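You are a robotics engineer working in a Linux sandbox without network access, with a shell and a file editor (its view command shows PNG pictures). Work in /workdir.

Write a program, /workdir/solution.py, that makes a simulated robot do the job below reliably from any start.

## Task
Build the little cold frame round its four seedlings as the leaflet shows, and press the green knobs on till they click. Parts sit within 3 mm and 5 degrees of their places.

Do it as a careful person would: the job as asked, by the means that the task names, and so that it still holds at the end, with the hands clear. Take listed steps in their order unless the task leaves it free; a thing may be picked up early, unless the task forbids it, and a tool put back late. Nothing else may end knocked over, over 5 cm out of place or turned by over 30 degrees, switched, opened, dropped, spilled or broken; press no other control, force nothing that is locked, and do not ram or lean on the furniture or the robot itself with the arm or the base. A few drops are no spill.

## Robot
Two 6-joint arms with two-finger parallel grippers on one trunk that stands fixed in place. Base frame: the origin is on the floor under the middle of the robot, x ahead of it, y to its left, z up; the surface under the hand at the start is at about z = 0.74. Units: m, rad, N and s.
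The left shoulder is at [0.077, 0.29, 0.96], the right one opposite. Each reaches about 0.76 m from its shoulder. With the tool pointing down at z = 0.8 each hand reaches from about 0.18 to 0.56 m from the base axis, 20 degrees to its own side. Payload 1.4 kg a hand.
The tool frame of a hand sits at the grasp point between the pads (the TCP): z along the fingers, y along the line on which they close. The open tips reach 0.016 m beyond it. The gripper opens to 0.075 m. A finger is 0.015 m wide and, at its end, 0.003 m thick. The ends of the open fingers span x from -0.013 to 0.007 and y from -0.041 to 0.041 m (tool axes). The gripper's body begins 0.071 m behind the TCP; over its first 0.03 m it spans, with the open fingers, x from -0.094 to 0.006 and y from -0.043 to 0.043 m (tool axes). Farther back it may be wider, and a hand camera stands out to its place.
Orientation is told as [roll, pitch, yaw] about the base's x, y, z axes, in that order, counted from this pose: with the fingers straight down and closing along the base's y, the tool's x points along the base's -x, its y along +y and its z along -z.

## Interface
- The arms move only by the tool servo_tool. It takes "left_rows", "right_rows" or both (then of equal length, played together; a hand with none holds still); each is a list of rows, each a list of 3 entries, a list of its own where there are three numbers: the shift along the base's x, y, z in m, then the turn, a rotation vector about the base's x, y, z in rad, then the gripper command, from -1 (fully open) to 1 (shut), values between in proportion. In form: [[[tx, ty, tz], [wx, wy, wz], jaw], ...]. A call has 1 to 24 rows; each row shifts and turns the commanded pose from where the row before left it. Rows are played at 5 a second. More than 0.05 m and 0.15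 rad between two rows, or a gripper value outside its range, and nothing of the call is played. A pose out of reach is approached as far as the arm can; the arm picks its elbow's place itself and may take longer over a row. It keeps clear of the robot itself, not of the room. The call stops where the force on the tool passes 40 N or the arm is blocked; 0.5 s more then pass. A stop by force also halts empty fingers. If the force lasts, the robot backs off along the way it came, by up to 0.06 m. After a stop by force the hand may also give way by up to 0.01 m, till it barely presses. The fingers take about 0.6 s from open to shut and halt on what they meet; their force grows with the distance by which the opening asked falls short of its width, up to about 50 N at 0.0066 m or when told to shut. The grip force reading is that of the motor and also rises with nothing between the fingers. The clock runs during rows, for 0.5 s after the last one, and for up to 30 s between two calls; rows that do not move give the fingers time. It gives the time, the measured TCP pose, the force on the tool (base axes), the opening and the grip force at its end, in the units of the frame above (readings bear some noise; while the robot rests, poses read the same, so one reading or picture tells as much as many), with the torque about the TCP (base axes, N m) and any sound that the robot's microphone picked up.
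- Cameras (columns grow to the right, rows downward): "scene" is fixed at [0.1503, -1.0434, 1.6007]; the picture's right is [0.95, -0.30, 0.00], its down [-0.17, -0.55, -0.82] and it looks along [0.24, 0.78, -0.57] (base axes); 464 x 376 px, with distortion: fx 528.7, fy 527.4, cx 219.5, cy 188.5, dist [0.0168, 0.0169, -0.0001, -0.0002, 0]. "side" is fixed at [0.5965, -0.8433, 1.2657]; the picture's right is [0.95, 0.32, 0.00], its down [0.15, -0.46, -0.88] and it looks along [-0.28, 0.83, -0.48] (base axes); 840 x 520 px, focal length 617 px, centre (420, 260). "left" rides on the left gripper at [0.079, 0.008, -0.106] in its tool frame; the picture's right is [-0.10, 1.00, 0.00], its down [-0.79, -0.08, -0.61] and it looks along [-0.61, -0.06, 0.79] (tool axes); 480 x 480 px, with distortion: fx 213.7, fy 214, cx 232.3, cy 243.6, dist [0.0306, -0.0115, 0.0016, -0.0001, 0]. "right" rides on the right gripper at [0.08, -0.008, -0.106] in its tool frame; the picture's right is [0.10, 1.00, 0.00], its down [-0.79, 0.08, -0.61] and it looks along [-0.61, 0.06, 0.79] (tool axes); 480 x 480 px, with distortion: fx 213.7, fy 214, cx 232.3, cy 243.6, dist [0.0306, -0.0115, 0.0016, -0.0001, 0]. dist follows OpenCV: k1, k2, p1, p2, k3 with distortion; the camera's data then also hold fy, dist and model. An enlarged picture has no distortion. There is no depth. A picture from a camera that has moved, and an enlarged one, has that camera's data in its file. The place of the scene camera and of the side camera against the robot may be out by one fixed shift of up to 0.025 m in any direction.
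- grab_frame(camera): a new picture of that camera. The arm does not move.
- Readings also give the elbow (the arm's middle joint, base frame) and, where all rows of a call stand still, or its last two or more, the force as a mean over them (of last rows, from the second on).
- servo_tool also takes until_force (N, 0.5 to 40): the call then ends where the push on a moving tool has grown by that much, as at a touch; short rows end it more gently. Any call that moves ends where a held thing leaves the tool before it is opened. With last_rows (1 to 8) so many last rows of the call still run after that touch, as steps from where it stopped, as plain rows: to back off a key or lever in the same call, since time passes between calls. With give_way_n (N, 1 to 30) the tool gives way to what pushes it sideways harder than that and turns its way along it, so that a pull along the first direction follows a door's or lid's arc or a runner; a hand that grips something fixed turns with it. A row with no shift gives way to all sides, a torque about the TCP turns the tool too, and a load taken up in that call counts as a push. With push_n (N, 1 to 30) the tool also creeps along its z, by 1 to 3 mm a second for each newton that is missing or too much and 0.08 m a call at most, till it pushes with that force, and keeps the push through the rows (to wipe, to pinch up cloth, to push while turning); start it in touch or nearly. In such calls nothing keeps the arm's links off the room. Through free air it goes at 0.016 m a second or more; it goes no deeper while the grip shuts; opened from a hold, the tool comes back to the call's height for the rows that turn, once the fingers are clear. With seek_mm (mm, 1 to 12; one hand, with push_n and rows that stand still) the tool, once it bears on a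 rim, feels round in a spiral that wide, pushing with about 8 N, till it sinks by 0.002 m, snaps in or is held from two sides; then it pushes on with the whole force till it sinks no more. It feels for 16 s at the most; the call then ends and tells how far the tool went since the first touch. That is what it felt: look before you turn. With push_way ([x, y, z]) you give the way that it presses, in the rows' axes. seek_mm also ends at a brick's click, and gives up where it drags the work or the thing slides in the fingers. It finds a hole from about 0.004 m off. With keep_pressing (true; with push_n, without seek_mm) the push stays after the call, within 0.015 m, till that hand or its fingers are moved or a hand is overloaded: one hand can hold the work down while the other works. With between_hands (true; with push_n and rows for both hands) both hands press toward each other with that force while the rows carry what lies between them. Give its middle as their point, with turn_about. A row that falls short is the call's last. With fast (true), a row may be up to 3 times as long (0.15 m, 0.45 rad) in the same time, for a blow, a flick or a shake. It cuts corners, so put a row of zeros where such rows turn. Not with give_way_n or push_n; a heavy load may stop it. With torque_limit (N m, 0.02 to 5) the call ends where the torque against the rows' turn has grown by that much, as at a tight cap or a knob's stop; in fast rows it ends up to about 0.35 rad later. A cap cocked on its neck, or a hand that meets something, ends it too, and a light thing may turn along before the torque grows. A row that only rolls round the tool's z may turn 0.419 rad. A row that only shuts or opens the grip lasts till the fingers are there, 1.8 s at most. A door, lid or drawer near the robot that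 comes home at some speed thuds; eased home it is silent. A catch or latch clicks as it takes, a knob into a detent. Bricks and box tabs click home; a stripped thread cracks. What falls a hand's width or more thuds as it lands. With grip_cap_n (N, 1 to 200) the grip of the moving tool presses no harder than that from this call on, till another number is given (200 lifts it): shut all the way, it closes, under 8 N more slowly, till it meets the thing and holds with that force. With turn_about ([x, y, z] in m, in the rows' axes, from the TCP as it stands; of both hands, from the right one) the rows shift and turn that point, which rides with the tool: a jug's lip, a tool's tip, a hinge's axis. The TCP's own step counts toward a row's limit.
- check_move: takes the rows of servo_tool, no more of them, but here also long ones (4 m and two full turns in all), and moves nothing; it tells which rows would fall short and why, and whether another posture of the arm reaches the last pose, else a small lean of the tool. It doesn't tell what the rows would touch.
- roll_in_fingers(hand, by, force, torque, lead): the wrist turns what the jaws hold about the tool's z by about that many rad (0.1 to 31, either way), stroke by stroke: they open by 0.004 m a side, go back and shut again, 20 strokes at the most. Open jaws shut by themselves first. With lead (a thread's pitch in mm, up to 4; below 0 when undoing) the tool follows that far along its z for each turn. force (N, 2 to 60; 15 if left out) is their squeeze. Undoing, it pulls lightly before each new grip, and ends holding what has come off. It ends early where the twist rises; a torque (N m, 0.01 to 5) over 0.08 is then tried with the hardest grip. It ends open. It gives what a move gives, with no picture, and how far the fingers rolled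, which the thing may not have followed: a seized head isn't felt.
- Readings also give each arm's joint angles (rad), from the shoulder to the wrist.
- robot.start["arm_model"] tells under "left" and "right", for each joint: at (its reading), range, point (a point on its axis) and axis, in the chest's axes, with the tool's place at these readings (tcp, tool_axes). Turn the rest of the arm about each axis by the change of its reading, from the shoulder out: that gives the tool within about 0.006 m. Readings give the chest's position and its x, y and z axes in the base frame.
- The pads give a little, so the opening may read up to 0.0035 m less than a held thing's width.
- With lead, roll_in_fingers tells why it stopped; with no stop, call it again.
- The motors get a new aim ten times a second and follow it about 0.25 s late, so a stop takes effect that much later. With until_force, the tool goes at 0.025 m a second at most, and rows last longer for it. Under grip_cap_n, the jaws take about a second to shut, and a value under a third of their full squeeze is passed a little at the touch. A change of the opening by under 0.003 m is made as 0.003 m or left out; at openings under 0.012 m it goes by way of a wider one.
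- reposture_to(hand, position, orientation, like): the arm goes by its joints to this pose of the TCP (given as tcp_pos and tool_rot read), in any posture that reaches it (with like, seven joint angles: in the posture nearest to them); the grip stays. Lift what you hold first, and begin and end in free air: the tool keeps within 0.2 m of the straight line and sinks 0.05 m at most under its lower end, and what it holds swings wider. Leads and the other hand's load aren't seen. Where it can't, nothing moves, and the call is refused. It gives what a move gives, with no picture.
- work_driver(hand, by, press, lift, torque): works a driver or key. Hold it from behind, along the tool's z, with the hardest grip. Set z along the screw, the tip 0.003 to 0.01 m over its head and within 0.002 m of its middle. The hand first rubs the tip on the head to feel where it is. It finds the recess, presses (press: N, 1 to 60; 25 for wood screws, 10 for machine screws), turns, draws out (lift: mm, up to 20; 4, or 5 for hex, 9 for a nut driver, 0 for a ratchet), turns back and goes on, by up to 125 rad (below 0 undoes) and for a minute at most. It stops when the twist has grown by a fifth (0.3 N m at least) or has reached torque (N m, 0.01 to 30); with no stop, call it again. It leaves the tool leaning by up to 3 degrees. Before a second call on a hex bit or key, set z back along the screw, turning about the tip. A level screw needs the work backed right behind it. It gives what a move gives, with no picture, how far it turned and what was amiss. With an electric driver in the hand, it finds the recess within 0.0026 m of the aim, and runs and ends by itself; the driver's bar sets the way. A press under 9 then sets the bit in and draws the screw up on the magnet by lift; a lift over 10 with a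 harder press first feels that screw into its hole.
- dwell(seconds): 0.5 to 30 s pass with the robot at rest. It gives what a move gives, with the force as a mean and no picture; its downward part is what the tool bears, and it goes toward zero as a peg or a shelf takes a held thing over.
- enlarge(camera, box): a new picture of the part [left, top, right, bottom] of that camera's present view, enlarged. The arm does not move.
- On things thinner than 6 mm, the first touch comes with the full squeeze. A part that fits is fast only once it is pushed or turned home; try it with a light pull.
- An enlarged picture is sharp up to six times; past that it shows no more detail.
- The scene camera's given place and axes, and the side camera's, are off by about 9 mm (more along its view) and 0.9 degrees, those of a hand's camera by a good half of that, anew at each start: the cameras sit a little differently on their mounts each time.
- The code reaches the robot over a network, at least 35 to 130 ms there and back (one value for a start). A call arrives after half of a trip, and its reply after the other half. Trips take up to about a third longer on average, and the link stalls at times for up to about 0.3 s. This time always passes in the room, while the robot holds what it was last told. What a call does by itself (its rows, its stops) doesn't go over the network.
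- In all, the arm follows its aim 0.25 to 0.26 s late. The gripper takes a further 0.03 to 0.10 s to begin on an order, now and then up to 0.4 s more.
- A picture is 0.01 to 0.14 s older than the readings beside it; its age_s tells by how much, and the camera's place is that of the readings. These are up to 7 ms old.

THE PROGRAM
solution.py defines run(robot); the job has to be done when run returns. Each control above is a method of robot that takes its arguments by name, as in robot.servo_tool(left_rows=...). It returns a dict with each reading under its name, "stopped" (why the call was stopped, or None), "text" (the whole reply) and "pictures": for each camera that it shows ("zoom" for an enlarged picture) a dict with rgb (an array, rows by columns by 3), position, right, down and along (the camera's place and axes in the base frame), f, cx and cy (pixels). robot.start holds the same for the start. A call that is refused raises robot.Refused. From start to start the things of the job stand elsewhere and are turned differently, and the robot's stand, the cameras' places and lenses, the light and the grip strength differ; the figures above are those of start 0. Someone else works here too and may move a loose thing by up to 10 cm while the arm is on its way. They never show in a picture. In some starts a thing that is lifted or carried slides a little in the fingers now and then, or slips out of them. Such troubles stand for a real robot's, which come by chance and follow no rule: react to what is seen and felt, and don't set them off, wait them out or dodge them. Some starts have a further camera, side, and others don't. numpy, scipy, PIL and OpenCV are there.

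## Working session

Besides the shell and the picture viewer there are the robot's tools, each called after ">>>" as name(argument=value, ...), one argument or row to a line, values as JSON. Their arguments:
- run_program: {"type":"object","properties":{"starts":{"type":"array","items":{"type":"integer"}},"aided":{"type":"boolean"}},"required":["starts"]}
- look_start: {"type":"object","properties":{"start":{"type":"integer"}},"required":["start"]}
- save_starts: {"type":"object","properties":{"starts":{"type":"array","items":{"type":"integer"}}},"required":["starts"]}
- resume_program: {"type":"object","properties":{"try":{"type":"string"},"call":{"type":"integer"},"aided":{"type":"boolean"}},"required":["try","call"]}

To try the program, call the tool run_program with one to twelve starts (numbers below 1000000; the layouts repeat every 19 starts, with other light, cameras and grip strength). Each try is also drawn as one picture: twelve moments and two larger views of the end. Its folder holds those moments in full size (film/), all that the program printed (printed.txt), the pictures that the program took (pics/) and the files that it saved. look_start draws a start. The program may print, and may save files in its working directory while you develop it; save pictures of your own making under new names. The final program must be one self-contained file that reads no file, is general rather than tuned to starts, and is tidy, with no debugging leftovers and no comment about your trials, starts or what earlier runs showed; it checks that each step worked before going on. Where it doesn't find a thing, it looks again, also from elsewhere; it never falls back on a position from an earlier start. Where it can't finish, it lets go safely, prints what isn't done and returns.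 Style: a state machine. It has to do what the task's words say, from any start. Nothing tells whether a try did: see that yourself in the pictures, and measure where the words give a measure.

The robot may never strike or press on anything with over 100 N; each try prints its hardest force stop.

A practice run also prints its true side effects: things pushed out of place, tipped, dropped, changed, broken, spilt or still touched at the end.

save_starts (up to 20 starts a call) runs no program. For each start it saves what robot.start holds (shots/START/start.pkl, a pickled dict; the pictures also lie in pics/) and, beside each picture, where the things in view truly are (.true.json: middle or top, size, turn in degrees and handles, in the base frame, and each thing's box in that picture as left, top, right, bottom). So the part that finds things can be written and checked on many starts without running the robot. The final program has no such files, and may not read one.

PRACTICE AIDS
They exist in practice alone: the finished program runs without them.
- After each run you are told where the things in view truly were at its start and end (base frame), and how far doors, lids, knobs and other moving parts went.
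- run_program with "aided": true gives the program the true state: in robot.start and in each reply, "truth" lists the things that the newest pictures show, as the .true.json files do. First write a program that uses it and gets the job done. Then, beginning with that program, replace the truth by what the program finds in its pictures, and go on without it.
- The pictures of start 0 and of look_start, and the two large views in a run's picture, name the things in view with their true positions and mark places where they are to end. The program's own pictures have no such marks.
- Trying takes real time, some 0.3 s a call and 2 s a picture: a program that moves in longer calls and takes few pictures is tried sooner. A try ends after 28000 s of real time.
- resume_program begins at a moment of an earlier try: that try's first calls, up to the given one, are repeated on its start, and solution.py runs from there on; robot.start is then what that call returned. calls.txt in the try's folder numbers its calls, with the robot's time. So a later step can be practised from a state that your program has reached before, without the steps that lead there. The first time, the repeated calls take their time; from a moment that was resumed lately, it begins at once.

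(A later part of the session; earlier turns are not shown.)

```bash
cd /workdir; du -sh /workdir; ls; ls runs; cp -r src src_052; wc -l src/*.py; cat src/g_job.py
```

```text
6.0G	/workdir
dev
pics
runs
shots
solution.py
src
src_051
start0
view
021_start27
026_start23
026_start29
030_start110
052_start121
052_start122
052_start124
052_start130
052_start131
052_start132
052_start133
052_start99
    91 src/a_geometry.py
   303 src/b_shapes.py
   278 src/c_vision.py
   335 src/d_arm.py
   393 src/e_bench.py
   408 src/f_plan.py
   469 src/g_job.py
  2277 total
from f_plan import *

# ----------------------------------------------------------------------------
# The job, as a state machine: each state is a method that returns the next one.
# ----------------------------------------------------------------------------

SETBACKS, PRESSES = 10, 3


class Lost(Trouble):
    """A thing is not where it should be."""

    def __init__(self, thing):
        super().__init__(f'the {thing.kind} is not where it should be', thing)


def is_flat(thing):
    return thing.kind not in ('pot', 'knob', 'lid')


def grip_doubt(thing, size=1.0):
    """How a held thing may lie otherwise between the pads."""
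    sway = 0.2 if is_flat(thing) else size
    return spread(2 * size, 0.25, 2 * size, sway, 2 * size, sway, about=inverse(thing.offset))


def seat_doubt(thing):
    """How a thing may stand otherwise where it has been put."""
    return spread(1, 1, 1, 1, 1, 1 * bool(thing.shape.symmetry))


def straighten(thing):
    """A flat thing lies flat between the pads: takes the rest out of its offset in the hand."""
    if is_flat(thing):
        tool = inverse(thing.offset)
        axis = np.eye(3)[abs(tool[:3, 1]).argmax()]
        axis *= axis @ tool[:3, 1] / abs(axis @ tool[:3, 1])
        thing.offset = inverse(stepped(tool, [*-axis * (axis @ tool[:3, 3]), *np.cross(tool[:3, 1], axis)]))


def foot_misses(thing, goal):
    """For the corners of the thing's foot: the way from where they would be at the goal to where they are."""
    corners = np.vstack(thing.shape.solids)
    foot = corners[corners[:, 2] < corners[:, 2].min() + 1 * MM] * ((1, 1, 1) if thing.shape.symmetry else (0, 0, 1))
    return carry(thing.pose, foot) - carry(goal, foot)


def level_miss(thing, goal):
    return norm(foot_misses(thing, goal)[:, :2]).max()


def sits_on(thing, seat):
    """Whether the thing is in its seat, turned any of the ways that look alike."""
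    off, symmetry = inverse(seat.pose) @ thing.pose, thing.shape.symmetry or 1e-6
    turned = (heading(off) + symmetry / 2) % symmetry - symmetry / 2
    return norm(off[:3, 3]) < 3 * MM and np.hypot(lean(off), turned) < 5 * DEG


def has_clicked(arm):
    return 'snap' in arm.heard or 'click' in arm.heard


class Job(Planner):
    def __init__(self, robot):
        super().__init__(robot)
        self.move, self.origin, self.goal, self.anchor = None, None, None, None
        self.troubles, self.surveys, self.surveyed, self.lost = [], 0, False, []
        self.unpressed, self.clicked = [], set()
        self.unchecked = [['pot'], ['pot', 'post'], ['lid']]

    def run(self):
        state = self.wake
        while state:
            try:
                state = state()
            except Trouble as trouble:
                self.troubles.append(trouble)
                state = self.recover if len(self.troubles) <= SETBACKS else self.give_up

    # Before the building.

    def wake(self):
        """Calibrates each arm by looking at the base from many postures."""
        self.park_both()
        sightings, tips, misfits, self.base = [], {}, np.zeros(0), None
        for arm in self.arms:
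            self.find_base(arm)
            for count, _ in enumerate(self.tour(arm, self.varied_postures(arm, 7 + len(self.troubles)))):
                if arm not in tips and (seen := self.sight_fingers(arm)) is not None:
                    tips[arm] = seen
                view = self.look(arm, self.base.corners(), 25)
                pose = self.sight_base(view)
                if pose is not None:
                    pose = pose @ turn('z', np.pi * (pose[:2, 0] @ self.base.pose[:2, 0] < 0))
                    sightings.append((arm, arm.read_joints(), inverse(view.pose) @ pose))
                if sightings and (count == 1 or count >= 6):
                    misfits = self.calibrate(sightings, tips)
            self.park(arm)
        if len(tips) < 2 or (misfits < 6).sum() < 0.8 * max(14, len(misfits)):
            raise Trouble('the arms are not calibrated')
        self.things.append(self.base)
        self.lay_out_seats()
        return self.survey

    def half_table(self, arm):
        return grid(np.arange(0.24, 0.8, 0.04), np.arange(-0.1, 0.6, 0.04) * -arm.side, [TABLE])

    def find_base(self, arm):
        middle = grid(np.arange(0.3, 0.6, 0.04), np.arange(-0.15, 0.3, 0.04), [TABLE])
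        for _ in self.tour(arm, self.cover(arm, middle, 3 + len(self.troubles))):
            pose = self.sight_base(self.look(arm))
            if pose is not None:
                self.base = self.base or Thing('base', upright(pose, TABLE + BOARD * MM))
                return
        raise Trouble('the base is not to be seen')

    def survey(self):
        """Finds whatever is not known yet, and the holders anew. Each survey looks from more places than the last."""
        self.surveys += 1
        self.park_both()
        views = []
        for arm in self.arms:
            arm.opening = 0.0
            views += [self.look(arm) for _ in self.tour(arm, self.cover(arm, self.half_table(arm), min(3 + self.surveys, 7)))]
            self.park(arm)
        for holder in [self.base] + self.racks():
            self.find_again(holder, views)
        for kind in GREENS:
            spots = Spots(kind, views)
            self.lost += [thing for thing in self.loose(kind) if thing not in self.lost and spots.votes(thing.mark()[None]) < Spots.LEAST]
        for kind in self.missing():
            self.spot(kind, views)
        if self.missing():
            raise Trouble(f'a {self.missing()[0]} is not to be seen')
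        for rack in self.racks():
            if len(self.riders(rack)) > 1:
                self.check_rack(rack)
        if self.table is None:
            self.outline_table()
        for thing in list(self.lost):
            if self.seek(thing, views, [other for other in self.things if other not in self.lost]):
                self.lost.remove(thing)
        if self.lost:
            raise Trouble(f'a {self.lost[0].kind} is not to be found')
        self.surveyed = True
        return self.choose

    # One part after another.

    def choose(self):
        self.move = None
        if not self.surveyed:
            return self.survey
        if any('pop' in arm.heard for arm in self.arms):
            self.unpressed = [seat for seat in self.seats['knob'] if seat.part]
        for arm in self.arms:
            arm.heard = ''
        kind = next((kind for kind in self.seats if self.free_seats(kind)), None)
        if self.unpressed:
            self.move = self.plan_press(self.unpressed[0])
        elif self.unchecked and not any(map(self.free_seats, self.unchecked[0])):
            return self.inspect
        elif kind:
            self.move = (self.plan_righting() or self.plan_freeing() or self.plan_slide(kind) or self.plan_clearing()
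                         or self.plan_move(kind))
        return self.grasp if self.move else self.finish

    def reach(self, arm, tool, rise):
        """Takes the hand to a height above the tool pose."""
        postures = arm.posture(shift(z=np.array([0, rise])) @ tool)[0]
        self.make_way(arm, postures)
        if not self.travel(arm, postures[1]):
            raise Trouble(f'the {arm.name} arm finds no clear way')

    def observe(self, arms, thing, freedom, holder, points, sure):
        return self.match([self.look(arm, points, 25) for arm in arms], thing, freedom, holder, sure)

    def sight(self, arms, thing, size=1.0):
        """Measures a thing that stands on the table or in its holder. Tells whether it is there."""
        return self.observe(arms, thing, size * holder_doubt(thing), thing.parent, thing.corners(), CERTAIN * (size >= 1))[0] >= FOUND

    def grasp(self):
        arm, thing, grasp, seat = self.move
        handling = HANDLING[thing.kind]
        arm.opening = handling_at(thing.kind, thing.pose).opening
        self.reach(arm, standing(thing.pose) @ grasp, handling.lift)
        eyes = [arm]
        if not self.sight(eyes, thing):
            eyes = [arm, self.other(arm)]
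            self.watch(eyes[1], thing.corners(), 40 * DEG)
            if not self.sight(eyes, thing):
                raise Lost(thing)
            self.reach(arm, standing(thing.pose) @ grasp, handling.lift)
        for _ in range(3):
            arm.bring(standing(thing.pose) @ grasp, until_force=12)
            self.sight(eyes, thing, 0.4)
            miss = norm((standing(thing.pose) @ grasp - arm.hand.pose)[:3, 3] * (1, 1, 0.7))
            if miss < 1.8 * MM:
                break
        if miss > 6 * MM:
            raise Trouble(f'the {arm.name} hand does not get round the {thing.kind}', thing)
        off = untwist(inverse(arm.hand.pose) @ thing.pose @ grasp)
        arm.grip(0.0, grip_cap_n=handling.squeeze)
        self.check_hold(arm, thing)
        if not isinstance(seat, Seat):
            return self.slide
        if seat in self.unpressed:
            self.anchor = arm.hand.pose
            return self.press
        self.origin, lift = Seat(thing.kind, standing(thing.offset), thing.parent), self.lift(thing)
        thing.parent, thing.offset = arm.hand, twist(off * (1, 0, 1, 1, 1, 1)) @ inverse(grasp)
        arm.held = thing
        self.unseat(thing)
        stop = arm.glide([[0, 0, height, 0, 0, 0] for height in np.linspace(0, lift, int(lift / 0.04) + 2)[1:]])
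        if stop:
            raise Trouble(f'the lift of the {thing.kind} was stopped: {stop}')
        return self.carry

    def slide(self):
        arm, handle, _, goal = self.move
        holder = handle.parent or handle
        start, home = holder.pose, self.home(holder)
        self.shifts[holder] += 1
        poses = stepped(start, np.linspace(0, 1, 11)[1:, None] * step_between(start, goal.pose))
        arm.glide(step_between(arm.hand.pose, poses @ inverse(start) @ arm.hand.pose))
        holder.offset = poses[-2]
        arm.grip(HANDLING[handle.kind].opening)
        arm.rise(HANDLING[handle.kind].lift)
        try:
            if holder is not self.base:
                self.check_rack(holder)
            elif not self.sight([arm], holder, 1.5):
                raise Lost(holder)
        finally:
            self.ways_home[holder] = inverse(holder.pose) @ home
        return self.choose

    def holds(self, arm, thing):
        """Whether the fingers are on the thing. One that is carried may have slid till they hold a narrower part of it."""
        width = HANDLING[thing.kind].width
        return max(1.5 * MM, (0.5 if arm.held else 0.8) * width - 0.5 * MM) < arm.read('width') < width + 2 * MM

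    def check_hold(self, arm, thing):
        if not self.holds(arm, thing):
            raise Lost(thing)

    def turn_costs(self, seat, turns):
        """What it costs to bring the part to the seat as it is held, for each of the ways to turn it there."""
        arm, thing = self.move[:2]
        opening = HANDLING[thing.kind].width + 2 * RELEASE_GAP
        return rate(arm, seat.pose @ turns @ inverse(thing.offset), seat.hover, opening, self.fixtures(thing), 0.1)

    def best_turn(self, seat):
        """How to turn the held part at the seat, or None if the arm can't bring it there."""
        handling = HANDLING[self.move.thing.kind]
        turns = turn('z', np.array(handling.turns) * 2 * np.pi / handling.grasps.shape[1])
        costs = self.turn_costs(seat, turns)
        return Node(turns[costs.argmin()], seat) if np.isfinite(costs.min()) else None

    def carry(self):
        arm, thing, _, seat = self.move
        self.check_hold(arm, thing)
        straighten(thing)
        self.observe([arm], thing, grip_doubt(thing), None, thing.corners(), FOUND)
        self.goal = self.best_turn(seat)
        if not self.goal:
            raise Trouble(f'the {thing.kind} can not be brought to its place as it is held')
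        self.reach(arm, self.goal.pose @ inverse(thing.offset), seat.hover)
        if seat.parent:
            self.watch(self.other(arm), self.scene_points(), 35 * DEG)
        return self.insert

    def scene_points(self):
        """Corners of a box around the seat and the part that hangs over it."""
        thing, seat = self.move.thing, self.move.seat
        corners = np.vstack(thing.shape.solids)
        half = np.maximum(abs(corners[:, :2]).max(0) + 0.012, 0.055 if thing.kind == 'knob' else 0.04)
        return carry(self.goal.pose, block(*half, (-0.01, seat.entry + min(corners[:, 2].max(), 0.05))))

    def measure(self, size=1.0):
        """Measures the part against its seat, with the cameras of both hands. Gives its matching share."""
        arm, thing, _, seat = self.move
        if arm.held:
            self.check_hold(arm, thing)
            straighten(thing)
        freedom = grip_doubt(thing, size) if arm.held else seat_doubt(thing)
        points = np.vstack([self.scene_points(), thing.corners()])
        sure = (CERTAIN if size >= 1 else CONFIRMED) if arm.held else 0.0
        share, holder_share = self.observe(self.arms if seat.parent else [arm], thing, freedom, seat.parent, points, sure)
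        if seat.parent and holder_share < FOUND:
            raise Lost(seat.parent)
        return share

    def align(self, offset, tolerance):
        """Brings the held part to an offset from its seat."""
        arm, thing, _, seat = self.move
        for attempt in range(7):
            goal = offset @ self.goal.pose
            poised = norm((thing.pose - goal)[:3, 2]) < 3 * DEG and abs((thing.pose - goal)[2, 3]) < 2 * MM
            if poised and level_miss(thing, goal) < tolerance * (1 + 0.1 * attempt):
                return
            arm.bring(goal @ inverse(thing.offset), until_force=10)
            self.measure(0.5)

    def height(self):
        """How far the part's foot is above its seat, at the highest."""
        return foot_misses(self.move.thing, self.goal.pose)[:, 2].max()

    def lower(self):
        """Lets the part down, at first only into the mouth of its seat. Tells whether it has gone all the way."""
        arm, thing, _, seat = self.move
        self.anchor = arm.hand.pose
        for level in (max(seat.entry - 7 * MM, -3 * MM), -3 * MM):
            if self.height() > max(level, 0) + 1 * MM:
                if arm.rise(level - self.height(), until_force=8) or self.height() > max(level, 0) + 4.5 * MM:
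                    break
        self.measure(0.7)
        if HANDLING[thing.kind].home < self.height() < seat.entry - 3 * MM:
            arm.rise(-3 * MM - self.height(), until_force=10)
            self.measure(0.7)
        return self.height() < HANDLING[thing.kind].home and level_miss(thing, self.goal.pose) < 7 * MM

    def insert(self):
        """Tries the seat till the part goes in, each time a little farther from where the cameras have it."""
        arm, thing, _, seat = self.move
        self.measure()
        if 'pane' in thing.kind:
            self.align(shift(z=seat.hover), 1.5 * MM)
        for attempt in range(9):
            aside = 0.3 * MM * max(attempt - 1, 0) * np.array([np.cos(2.4 * attempt), np.sin(2.4 * attempt)])
            self.align(shift(*aside, seat.entry + 3 * MM), 1.0 * MM if seat.parent and thing.kind != 'pot' else 1.4 * MM)
            if self.lower():
                return self.press if seat in self.seats['knob'] and not thing.leans() else self.release
            arm.rise(seat.entry + 5 * MM - self.height())
            if attempt % 3 == 2 and seat.parent:
                self.watch(self.other(arm), self.scene_points(), 35 * DEG, anew=True)
            self.measure()
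            if np.isinf(self.turn_costs(seat, self.goal.offset[None])):
                break
        raise Trouble(f'the {thing.kind} does not go in')

    def press(self):
        """Pushes the knob down, harder and harder, till it clicks. One that has clicked before may stay silent."""
        arm, seat = self.move.arm, self.move.seat
        for force in (6, 11, 16, 20, 24, 27, 30, 33, 35, 35):
            if has_clicked(arm) or arm.bear(force, self.anchor):
                break
        for _ in range(5):
            if arm.load() > 3:
                arm.bear(1, self.anchor)
        if has_clicked(arm):
            self.clicked.add(seat)
            self.unpressed = [other for other in self.unpressed if other is not seat]
        elif seat in self.unpressed:
            self.unpressed.remove(seat)
            self.failures.append(self.move)
        return self.release

    def release(self):
        arm, thing, _, seat = self.move
        arm.grip(HANDLING[thing.kind].width + 2 * RELEASE_GAP)
        arm.held = None
        thing.ride(seat.parent)
        arm.rise(min(seat.hover, 0.06))
        return self.choose if seat.part is thing else self.verify

    def verify(self):
        """Checks that the part stays where it was put, from further places before it is taken to be amiss."""
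        arm, thing, _, seat = self.move
        final, seen = seat in self.seats[thing.kind], False
        for elevation in (None, 55, 35):
            if elevation:
                self.watch(arm, self.scene_points(), elevation * DEG, anew=True)
            thing.offset = seat.offset @ self.goal.offset
            seen = self.measure() >= CONFIRMED
            if seen and (not final or thing.kind == 'knob' or sits_on(thing, seat)):
                break
        else:
            raise Trouble(f'the {thing.kind} is not in its place') if seen else Lost(thing)
        if not final:
            return self.choose
        if thing.kind == 'knob' and seat not in self.clicked:
            self.unpressed += [seat] * PRESSES
        seat.part = thing
        if thing.kind == 'frame':
            self.top_out(seat)
        return self.choose

    def inspect(self):
        """Looks a finished step over with both hands. A part that has come out of its place is put in anew."""
        seats = [seat for kind in self.unchecked[0] for seat in self.seats[kind]]
        points = np.vstack([seats[0].parent.corners()] + [seat.part.corners()[::8] for seat in seats])
        for elevation, anew in ((45, False), (65, True)):
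            for arm in self.arms:
                self.watch(arm, points, elevation * DEG, anew)
            views = [self.look(arm, points, 25) for arm in self.arms]
            shares = [self.match(views, seat.part, seat_doubt(seat.part), seat.parent)[0] for seat in seats]
            seats = [seat for seat, share in zip(seats, shares) if share < CONFIRMED or not sits_on(seat.part, seat)]
            if not seats:
                self.unchecked.pop(0)
                return self.choose
        thing = seats[0].part
        self.unseat(thing)
        raise Lost(thing)

    # Setbacks, and the end.

    def refuge(self):
        """Where to put the held part down: as near as can be to where it came from, and not where that has failed."""
        thing = self.move.thing
        failed = [move.seat.pose for move in self.failures if move.thing is thing]

        def effort(stop):
            return norm((stop.pose - self.origin.pose)[:3, 3]) + any(norm((stop.pose - pose)[:3, 3]) < 0.01 for pose in failed)

        return next(filter(self.best_turn, sorted([self.origin] + self.stops(thing), key=effort)[:40]), None)

    def recover(self):
        """Frees the hand, putting a held part down, and has the table surveyed anew."""
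        lost, self.surveyed = [self.troubles[-1].thing], False
        if not self.seats:
            return self.wake
        if self.move:
            arm, thing, _, seat = self.move
            self.failures.append(self.move)
            near_seat = norm((thing.pose - seat.pose)[:2, 3]) < 0.02
            arm.grip(arm.opening)
            if arm.held and self.holds(arm, thing):
                arm.rise(np.clip(seat.pose[2, 3] + seat.hover - thing.pose[2, 3], 0, seat.hover) * near_seat)
                refuge = self.refuge()
                if refuge:
                    self.move = self.move._replace(seat=refuge)
                    return self.carry
            elif arm.held and near_seat:
                return self.release
            lost += [thing] * bool(arm.held)
            self.let_go(arm, thing)
        self.lost = [thing for thing in self.loose(*SEATS) if thing in self.lost + lost]
        return self.choose

    def let_go(self, arm, thing):
        """Opens the hand and takes it clear. A part that it still holds is first let down till it rests."""
        handling = HANDLING[thing.kind]
        if arm.held:
            if self.holds(arm, thing):
                arm.rise(TABLE - thing.corners()[:, 2].min(), until_force=6)
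            arm.held, thing.parent, thing.offset = None, self.origin.parent, self.origin.offset
        arm.grip(handling.opening)
        arm.rise(np.clip(0.96 - arm.hand.pose[2, 3], 0, handling.lift))

    def give_up(self):
        print(f'Stopped, since {self.troubles[-1]}.')
        if self.move:
            self.let_go(*self.move[:2])
        return self.finish

    def finish(self):
        """Takes the hands clear, and tells what is left to do."""
        self.park_both()
        left = [f'{len(self.free_seats(kind))} x {kind}' for kind in self.seats if self.free_seats(kind)]
        if self.unpressed or any(seat.part and seat not in self.clicked for seat in self.seats.get('knob', [])):
            left.append('a knob may be loose')
        if left or not self.seats:
            print(f'Not done: {", ".join(left) or "all of it"}.')
        return None


def run(robot):
    Job(robot).run()
```

```bash
cd /workdir; du -sh * runs/*; find . -type f | wc -l; cat src/d_arm.py
```

```text
4.0K	NOTES.md
72K	dev
4.0K	pics
5.9G	runs
158M	shots
128K	solution.py
132K	src
132K	src_051
132K	src_052
1.7M	start0
5.6M	view
11679
from c_vision import *

# ----------------------------------------------------------------------------
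# The arms: kinematics, solids and motion.
# ----------------------------------------------------------------------------

UPPER_ARM, FOREARM, WRIST, ELBOW_BEND = 0.264, 0.2522, 0.0739, 0.2402
FINGER_TIP = shift(0.044, 0, 0.1664)
LOWER = np.array([-2.583, -1.536, 0.035, -1.536, 0.035, -2.059])
UPPER = np.array([3.019, 2.059, 3.054, 1.536, 3.107, 2.059])
DOWN = turn('y', np.pi)
SHOULDER = shift(z=0.96)
OPEN = 0.075
STIFFNESS = np.array([300, 330, 400, 23, 23, 15])

FINGER_SECTIONS = [((-8, 7), 3, 16), ((-23, 8), 5, -2), ((-40, 10), 8, -20), ((-58, 11), 14, -35),
                   ((-92, 13), 18, -49), ((-92, 13), 18, -62)]
FINGER = Shape([np.vstack([grid(x, (0, y), [z]) for x, y, z in pair]) for pair in zip(FINGER_SECTIONS, FINGER_SECTIONS[1:])], spacing=7)
FINGER_EDGES = Shape([block(1, 1, (-61, -60))],
                     [line((5.95, 2.88, 13), (5.9, 5.6, -2), ANY, 1), line((3, 0, 14.2), (-4, 0, 14.2), ANY, 1),
                      line((-7.14, 0, 12), (-17.8, 0, 0), ANY, 1), line((4.55, 1.2, 16), (4.55, 1.9, 16), ANY, 0.15)])
PALM = Shape([block((-94, 12), 48, (-95, -53)), drum((-190, 31), (-95, 31), x=-44), block((-14, 70), 12, (-112, -100)),
              carry(shift(79, 0, -106) @ turn('y', -0.66), block(12, 20, 12))], spacing=14)
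HAND_CORNERS = np.vstack(FINGER.solids + PALM.solids)
HAND_CORNERS = HAND_CORNERS[ConvexHull(HAND_CORNERS).vertices]
LINKS = [Shape([block(40, 40, (-40, 300))], spacing=40), Shape([block(42, 36, (-30, 280))], spacing=25),
         Shape([block((-92, 36), 36, (-30, 108))], spacing=20)]


def chain(side, joints):
    """Poses of the upper arm, the forearm, the wrist and the tool. The side is 1 on the right and -1 on the left."""
    q = np.moveaxis(joints, -1, 0)
    upper = shift(0.06, -0.3 * side) @ SHOULDER @ turn('z', side * q[0]) @ shift(0.02) @ turn('y', q[1])
    fore = upper @ shift(z=UPPER_ARM) @ turn('y', q[2] - ELBOW_BEND)
    wrist = fore @ shift(z=FOREARM) @ turn('y', q[3] + ELBOW_BEND)
    return upper, fore, wrist, wrist @ shift(z=WRIST) @ turn('x', side * (q[4] - np.pi / 2)) @ turn('z', side * q[5]) @ FINGER_TIP


def solve(side, tool):
    """Joint angles for a pose of the tool, and by how much the arm could stretch farther."""
    hand = inverse(shift(0.06, -0.3 * side) @ SHOULDER) @ tool @ inverse(FINGER_TIP)
    swing = np.arctan2(hand[..., 1, 3], hand[..., 0, 3])
    hand = turn('z', -swing) @ hand
    sway, pitch = -np.arcsin(hand[..., 1, 2].clip(-1, 1)), np.arctan2(hand[..., 0, 2], hand[..., 2, 2]) % (2 * np.pi)
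    roll = heading(turn('x', -sway) @ turn('y', -pitch) @ hand)
    out, up = hand[..., 0, 3] - 0.02 - WRIST * np.sin(pitch), hand[..., 2, 3] - WRIST * np.cos(pitch)
    span = np.hypot(out, up)
    elbow = np.arccos(((span ** 2 - UPPER_ARM ** 2 - FOREARM ** 2) / (2 * UPPER_ARM * FOREARM)).clip(-1, 1))
    lift = np.arctan2(out, up) - np.arctan2(FOREARM * np.sin(elbow), UPPER_ARM + FOREARM * np.cos(elbow))
    joints = [side * swing, lift, elbow + ELBOW_BEND, pitch - lift - elbow - ELBOW_BEND, side * sway + np.pi / 2, side * roll]
    return np.stack(joints, -1), UPPER_ARM + FOREARM - span


def hand_pose(point, bearing, tilt):
    """The tool at the point, leaning from the vertical so that the fingers point toward the bearing."""
    return shift(*np.moveaxis(np.asarray(point), -1, 0)) @ turn('z', bearing) @ turn('y', -tilt) @ DOWN


def finger_poses(opening):
    return shift(y=opening / 2), shift(y=-opening / 2) @ np.diag([1.0, -1.0, 1.0, 1.0])


STAND = Thing('stand', np.eye(4), shape=Shape([block((-170, 167), 440, (810, 862)), block((-75, 0), 40, (860, 1600)),
                                               block((10, 110), (250, 350), (860, 1000)),
                                               block((10, 110), (-350, -250), (860, 1000))], spacing=200))

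# What the readings leave out: joint offsets, the joints' give under the hand's weight, the seat of the
# camera, a steady shift of the hand, and the tilt of the arm's mount.
OFFSETS, GIVE, CAMERA_SEAT, HAND_SHIFT, ARM_TILT = slice(0, 6), slice(6, 10), slice(10, 16), slice(16, 19), slice(19, 21)
ERROR_SIZES = np.array([0.02, 0.02, 0.02, 0.05, 0.025, 0.035] + [0.012, 0.012, 0.02, 0.04] + [0.004, 0.004, 0.009] + [0.008] * 3
                       + [0.015, 0.007, 0.01] + [0.01, 0.01])
USUAL_GIVE = np.array([0.018, 0.004, 0.03, 0.07])
ELBOW_PLAY = 0.13


def shifted(side, joints, step):
    """The joints with the hand shifted by a small step. A nearly stretched elbow follows only part of the way."""
    moved = solve(side, shift(*step) @ chain(side, joints)[3])[0]
    bending = (moved - joints)[..., 2:3]
    return moved + (bending - bending.clip(-ELBOW_PLAY, ELBOW_PLAY)) * (0, 0.5, -1, 0.5, 0, 0)


def levers(side, joints):
    """How far the hand's weight hangs out from each of the four joints that bear it."""
    upper, fore, wrist, tool = chain(side, joints)
    weight = (tool @ shift(-0.04, 0, -0.1))[..., :3, 3]
    pivots = [(upper, 1), (fore, 1), (wrist, 1), (wrist @ shift(z=WRIST), 0)]
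    return np.stack([np.cross(pose[..., :3, axis], weight - pose[..., :3, 3])[..., 2] * (-1 if axis else -side)
                     for pose, axis in pivots], -1)


class Hand(Node):
    """Where the tool is, and how far it may be off from there: the farther, the more the elbow is stretched."""

    def __init__(self, pose, elbow):
        super().__init__(pose)
        self.doubt = (1 + 2.5 * ramp(elbow, 0.9, 0.45)) * spread(1.5, 1.5, 1.0, 0.3, 0.3, 0.3, about=shift(0.05, 0, -0.1))


class Arm:
    """One arm. Joints and poses are the true ones, as far as the calibration knows, unless named as read.

    The hand is a node at the tool, made anew after each move; views and the held thing ride on it.
    """

    def __init__(self, robot, name):
        self.robot, self.name, self.side = robot, name, 1 if name == 'right' else -1
        self.reading, self.errors = robot.start, np.zeros(len(ERROR_SIZES))
        self.lens = {key: robot.start['pictures'][name][key] for key in ('f', 'cx', 'cy')}
        self.size = robot.start['pictures'][name]['rgb'].shape[0]
        self.first_joints = self.read_joints()
        self.given_mount = inverse(chain(self.side, self.first_joints)[3]) @ camera_pose(robot.start['pictures'][name])
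        self.opening, self.table_colour, self.held, self.heard = self.read('width'), None, None, ''
        self.postures = self.sample_postures()
        self.renew_hand()

    def read(self, key):
        return self.reading[f'{self.name}_{key}']

    def read_joints(self):
        return np.delete(self.read('joint angles'), 2)

    def bend(self, joints, errors):
        sag = levers(self.side, joints) * (USUAL_GIVE + errors[GIVE])
        return errors[OFFSETS] + np.insert(sag, [0, 4], 0, axis=-1)

    def true_joints(self, read_joints, errors):
        joints = shifted(self.side, read_joints, errors[HAND_SHIFT])
        return joints + self.bend(joints, errors)

    @staticmethod
    def seat(errors):
        return SHOULDER @ twist([0, 0, 0, *errors[ARM_TILT], 0]) @ inverse(SHOULDER)

    def tool_at(self, read_joints, errors):
        return self.seat(errors) @ chain(self.side, self.true_joints(read_joints, errors))[3]

    def mount_at(self, errors):
        return self.given_mount @ twist(errors[CAMERA_SEAT])

    @property
    def joints(self):
        return self.true_joints(self.read_joints(), self.errors)

    @property
    def mount(self):
        return self.mount_at(self.errors)

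    def renew_hand(self):
        self.hand = Hand(self.frames(self.joints)[3], self.joints[2])
        if self.held:
            self.held.parent = self.hand

    def frames(self, joints):
        return [self.seat(self.errors) @ pose for pose in chain(self.side, joints)]

    def as_read(self, joints):
        return shifted(self.side, joints - self.bend(joints - self.errors[OFFSETS], self.errors), -self.errors[HAND_SHIFT])

    def slack(self, joints):
        """The least angle left to a joint's stop or to the stretched elbow."""
        aims = np.stack([self.as_read(joints), joints - self.errors[OFFSETS]])
        return np.minimum(np.minimum(aims - LOWER, UPPER - aims).min(-1), (aims[..., 2] - ELBOW_BEND) / 2 - 0.08).min(0)

    def posture(self, tool):
        """Joints for a pose of the tool, and their slack, which is below 0 where the pose is out of reach."""
        joints, spare = solve(self.side, inverse(self.seat(self.errors)) @ tool)
        return joints, np.where(spare > 0, self.slack(joints), spare - 0.1)

    def sample_postures(self):
        """A stock of postures over the table to choose viewpoints from."""
        draw = np.random.default_rng(0).uniform((-1.2, 0.18, 0.83, -2.1, -0.3, -0.6), (1.4, 0.6, 1.16, 2.1, 0.9, 0.6), (40000, 6))
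        swing, radius, height, bearing, tilt, sway = draw.T
        swing = swing * self.side
        points = np.stack([0.06 + radius * np.cos(swing), radius * np.sin(swing) - 0.3 * self.side, height], 1)
        joints, slack = self.posture(hand_pose(points, swing + bearing, tilt) @ turn('x', sway))
        return joints[(slack > 0.12) & (joints[:, 2] > 0.85) & (points[:, 0] > 0.22) & (abs(points[:, 1]) < 0.5)]

    def cameras(self, postures):
        return self.frames(postures)[3] @ self.mount

    def in_sight(self, postures, points):
        """For each posture and point: whether the camera has it clear of the fingers, and how far away it is."""
        cameras = self.cameras(postures)
        pixels = project(self.lens, cameras, points)[0] / self.size
        limit = np.clip(0.42 + 0.9 * (abs(pixels[..., 0] - 0.5) - 0.15), 0.42, 0.6)
        shown = (abs(pixels[..., 0] - 0.5) < 0.46) & (pixels[..., 1] > 0.04) & (pixels[..., 1] < limit)
        return shown, norm(points - cameras[:, None, :3, 3])

    def parts(self, joints=None, opening=None):
        """The fingers, the palm and the links, as things."""
        *links, tool = self.frames(self.joints if joints is None else joints)
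        fingers = finger_poses(max(self.read('width'), self.opening) if opening is None else opening)
        return ([Thing('finger', tool @ pose, shape=FINGER) for pose in fingers] + [Thing('palm', tool, shape=PALM)]
                + [Thing('link', pose, shape=shape) for pose, shape in zip(links, LINKS)])

    def servo(self, rows, **options):
        try:
            self.reading = self.robot.servo_tool(**{f'{self.name}_rows': rows}, **options)
        except self.robot.Refused as refusal:
            return str(refusal)
        self.heard += str(self.reading.get('heard') or '')
        self.renew_hand()
        return self.reading['stopped']

    def play(self, steps, speed=1.0, **options):
        """Plays steps of the commanded pose. Tells why the arm stopped, if it did."""
        jaw = float(np.clip(1 - 2 * self.opening / OPEN, -1, 1))
        rows = []
        for step in steps:
            count = int(max(norm(step[:3]) / 0.049, norm(step[3:]) / 0.147) / speed) + 1
            rows += [[(step[:3] / count).tolist(), (step[3:] / count).tolist(), jaw]] * count
        for first in range(0, len(rows), 24):
            stop = self.servo(rows[first:first + 24], **options)
            if stop:
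                return stop
        return None

    def steps_through(self, postures):
        poses = chain(self.side, self.as_read(np.vstack([self.joints, postures])))[3]
        return step_between(poses[:-1], poses[1:])

    def swing(self, legs):
        """Straight moves of the joints from posture to posture, with a short rest between them."""
        stations, postures = [self.joints, *legs], []
        for start, end in zip(stations, stations[1:]):
            path = np.linspace(start, end, 200)
            steps = self.steps_through(path)[1:]
            rows = np.cumsum(np.maximum(norm(steps[:, :3]) / 0.044, norm(steps[:, 3:]) / 0.132))
            cuts = np.searchsorted(rows, np.linspace(0, rows[-1], int(rows[-1]) + 2)[1:-1])
            postures += [*path[cuts + 1], end, end]
        return self.play(self.steps_through(postures[:-1]))

    def glide(self, steps, **options):
        """Straight moves of the hand; each step counts from where it is now."""
        return self.play(self.steps_through(self.posture(stepped(self.frames(self.joints)[3], steps))[0]), 0.6, **options)

    def bring(self, tool, **options):
        """Takes the hand to a pose near by, sideways before downward, and nudges it till the readings show it there."""
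        step = step_between(self.hand.pose, tool)
        goal = stepped(self.frames(self.joints)[3], step)
        stop = self.glide([step * (1, 1, 0, 1, 1, 1), step] if step[2] < -0.01 else [step], **options)
        for _ in range(3):
            step = step_between(self.hand.pose, goal)
            if stop or norm(step * (1, 1, 0.3, 0.06, 0.06, 0.06)) < 0.7 * MM:
                break
            stop = self.glide([step * (0.7, 0.7, 0.4, 0.7, 0.7, 0.7)], **options)
        return stop

    def rise(self, height, **options):
        return self.glide([[0, 0, height, 0, 0, 0]], **options)

    def load(self):
        return self.read('wrist_force')[2]

    def bear(self, force, anchor):
        """Presses straight down with about this force and keeps the hand over the anchor pose.

        Each joint is led by as much as it will give; else the soft wrist would swerve and drag the work along.
        """
        tool = self.frames(self.joints)[3]
        lifts = (self.frames(self.joints + 1e-4 * np.eye(6))[3][:, 2, 3] - tool[2, 3]) / 1e-4
        lead = np.clip(self.load() - force, -6, 12) * lifts / STIFFNESS
        over = stepped(tool, step_between(tool, anchor) * (0.6, 0.6, 0, 0.6, 0.6, 0.6))
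        return self.play([*self.steps_through([self.posture(over)[0] + lead]), *np.zeros((2, 6))], 0.15)

    def snap(self, points, margin):
        """A picture without distortion from the hand's camera, enlarged to the points and a margin in pixels."""
        low, high = np.zeros(2), np.full(2, float(self.size))
        if points is not None:
            pixels = project(self.lens, self.hand.pose @ self.mount, points)[0].clip(0, self.size)
            half = np.clip(np.ptp(pixels, axis=0).max() / 2 + margin, 50, self.size / 2)
            middle = np.clip((pixels.min(0) + pixels.max(0)) / 2, half, self.size - half)
            low, high = middle - half, middle + half
        return self.robot.enlarge(camera=self.name, box=[int(v) for v in (*low, *high)])['pictures']['zoom']

    def grip(self, opening, **options):
        self.opening = opening
        self.play(np.zeros((1, 6)), **options)

    def room(self, joints, obstacles, table=True):
        """How far the hand, the wrist, the forearm and the held thing keep from the obstacles."""
        parts = self.parts(joints)
        if self.held:
            parts.append(Thing(self.held.kind, parts[2].pose @ self.held.offset))
        return clearance(parts[:3] + parts[4:], obstacles, table)

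    def route(self, goal, obstacles, margin=0.015):
        """The shortest chain of straight joint moves to the goal that keeps clear, or None."""
        ends, weights = np.stack([self.joints, goal]), np.array([3, 3, 2, 1.3, 1, 0.7])
        tight = self.room(ends, obstacles)

        def tilt(path):
            return lean(self.frames(path)[3] @ self.held.offset) if self.held else np.zeros(1)

        def clear(path):
            away = norm(self.frames(path)[3][:, None, :3, 3] - self.frames(ends)[3][:, :3, 3])
            needed = np.minimum((tight - 0.002 + 0.2 * (away - 0.015).clip(0, None)).min(1), margin)
            return (self.room(path, obstacles) >= needed) & (tilt(path) < max(25 * DEG, 1.5 * tilt(ends).max()))

        def passable(start, end):
            count = int(norm((end - start) * weights) / 0.1) + 3
            path = np.linspace(start, end, count)
            return all(clear(path[k::4]).all() for k in (2, 0, 1, 3) if k < count)

        if passable(*ends):
            return [goal]
        random = np.random.default_rng(0)
        lifts = np.array([[0.02], [0.06], [0.12]])
        lifted = np.vstack([*self.posture(shift(z=lifts) @ self.frames(ends)[3])[0], *(ends - lifts[..., None] * (0, 2, 0, 0, 0, 0))])
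        for scatter in (0.06, 0.15, 0.3):
            blend = random.uniform(-0.3, 1.3, (150, 1)).clip(0, 1)
            nodes = ends[0] + blend * (ends[1] - ends[0]) + random.normal(0, scatter, (150, 6)) / weights * 2
            nodes[:, 1:3] -= random.uniform(0, 0.25 + scatter, (150, 2)) * (1, 0.5)
            nodes = np.vstack([lifted, nodes])
            nodes = nodes[self.slack(nodes) > 0.02]
            nodes = np.vstack([ends, nodes[clear(nodes)][:60]])
            lengths, checked = norm((nodes[:, None] - nodes) * weights) + 0.5, {(0, 1): False}
            lengths[0, 1] = np.inf
            while len(checked) < 250:
                before = dijkstra(lengths, indices=0, return_predecessors=True)[1]
                order = [1]
                while order[0] > 0:
                    order.insert(0, before[order[0]])
                if order[0] < 0:
                    break
                for leg in zip(order, order[1:]):
                    if leg not in checked:
                        checked[leg] = passable(*nodes[list(leg)])
                    if not checked[leg]:
                        lengths[leg] = np.inf
                        break
                else:
                    return list(nodes[order[1:]])
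        return None
```

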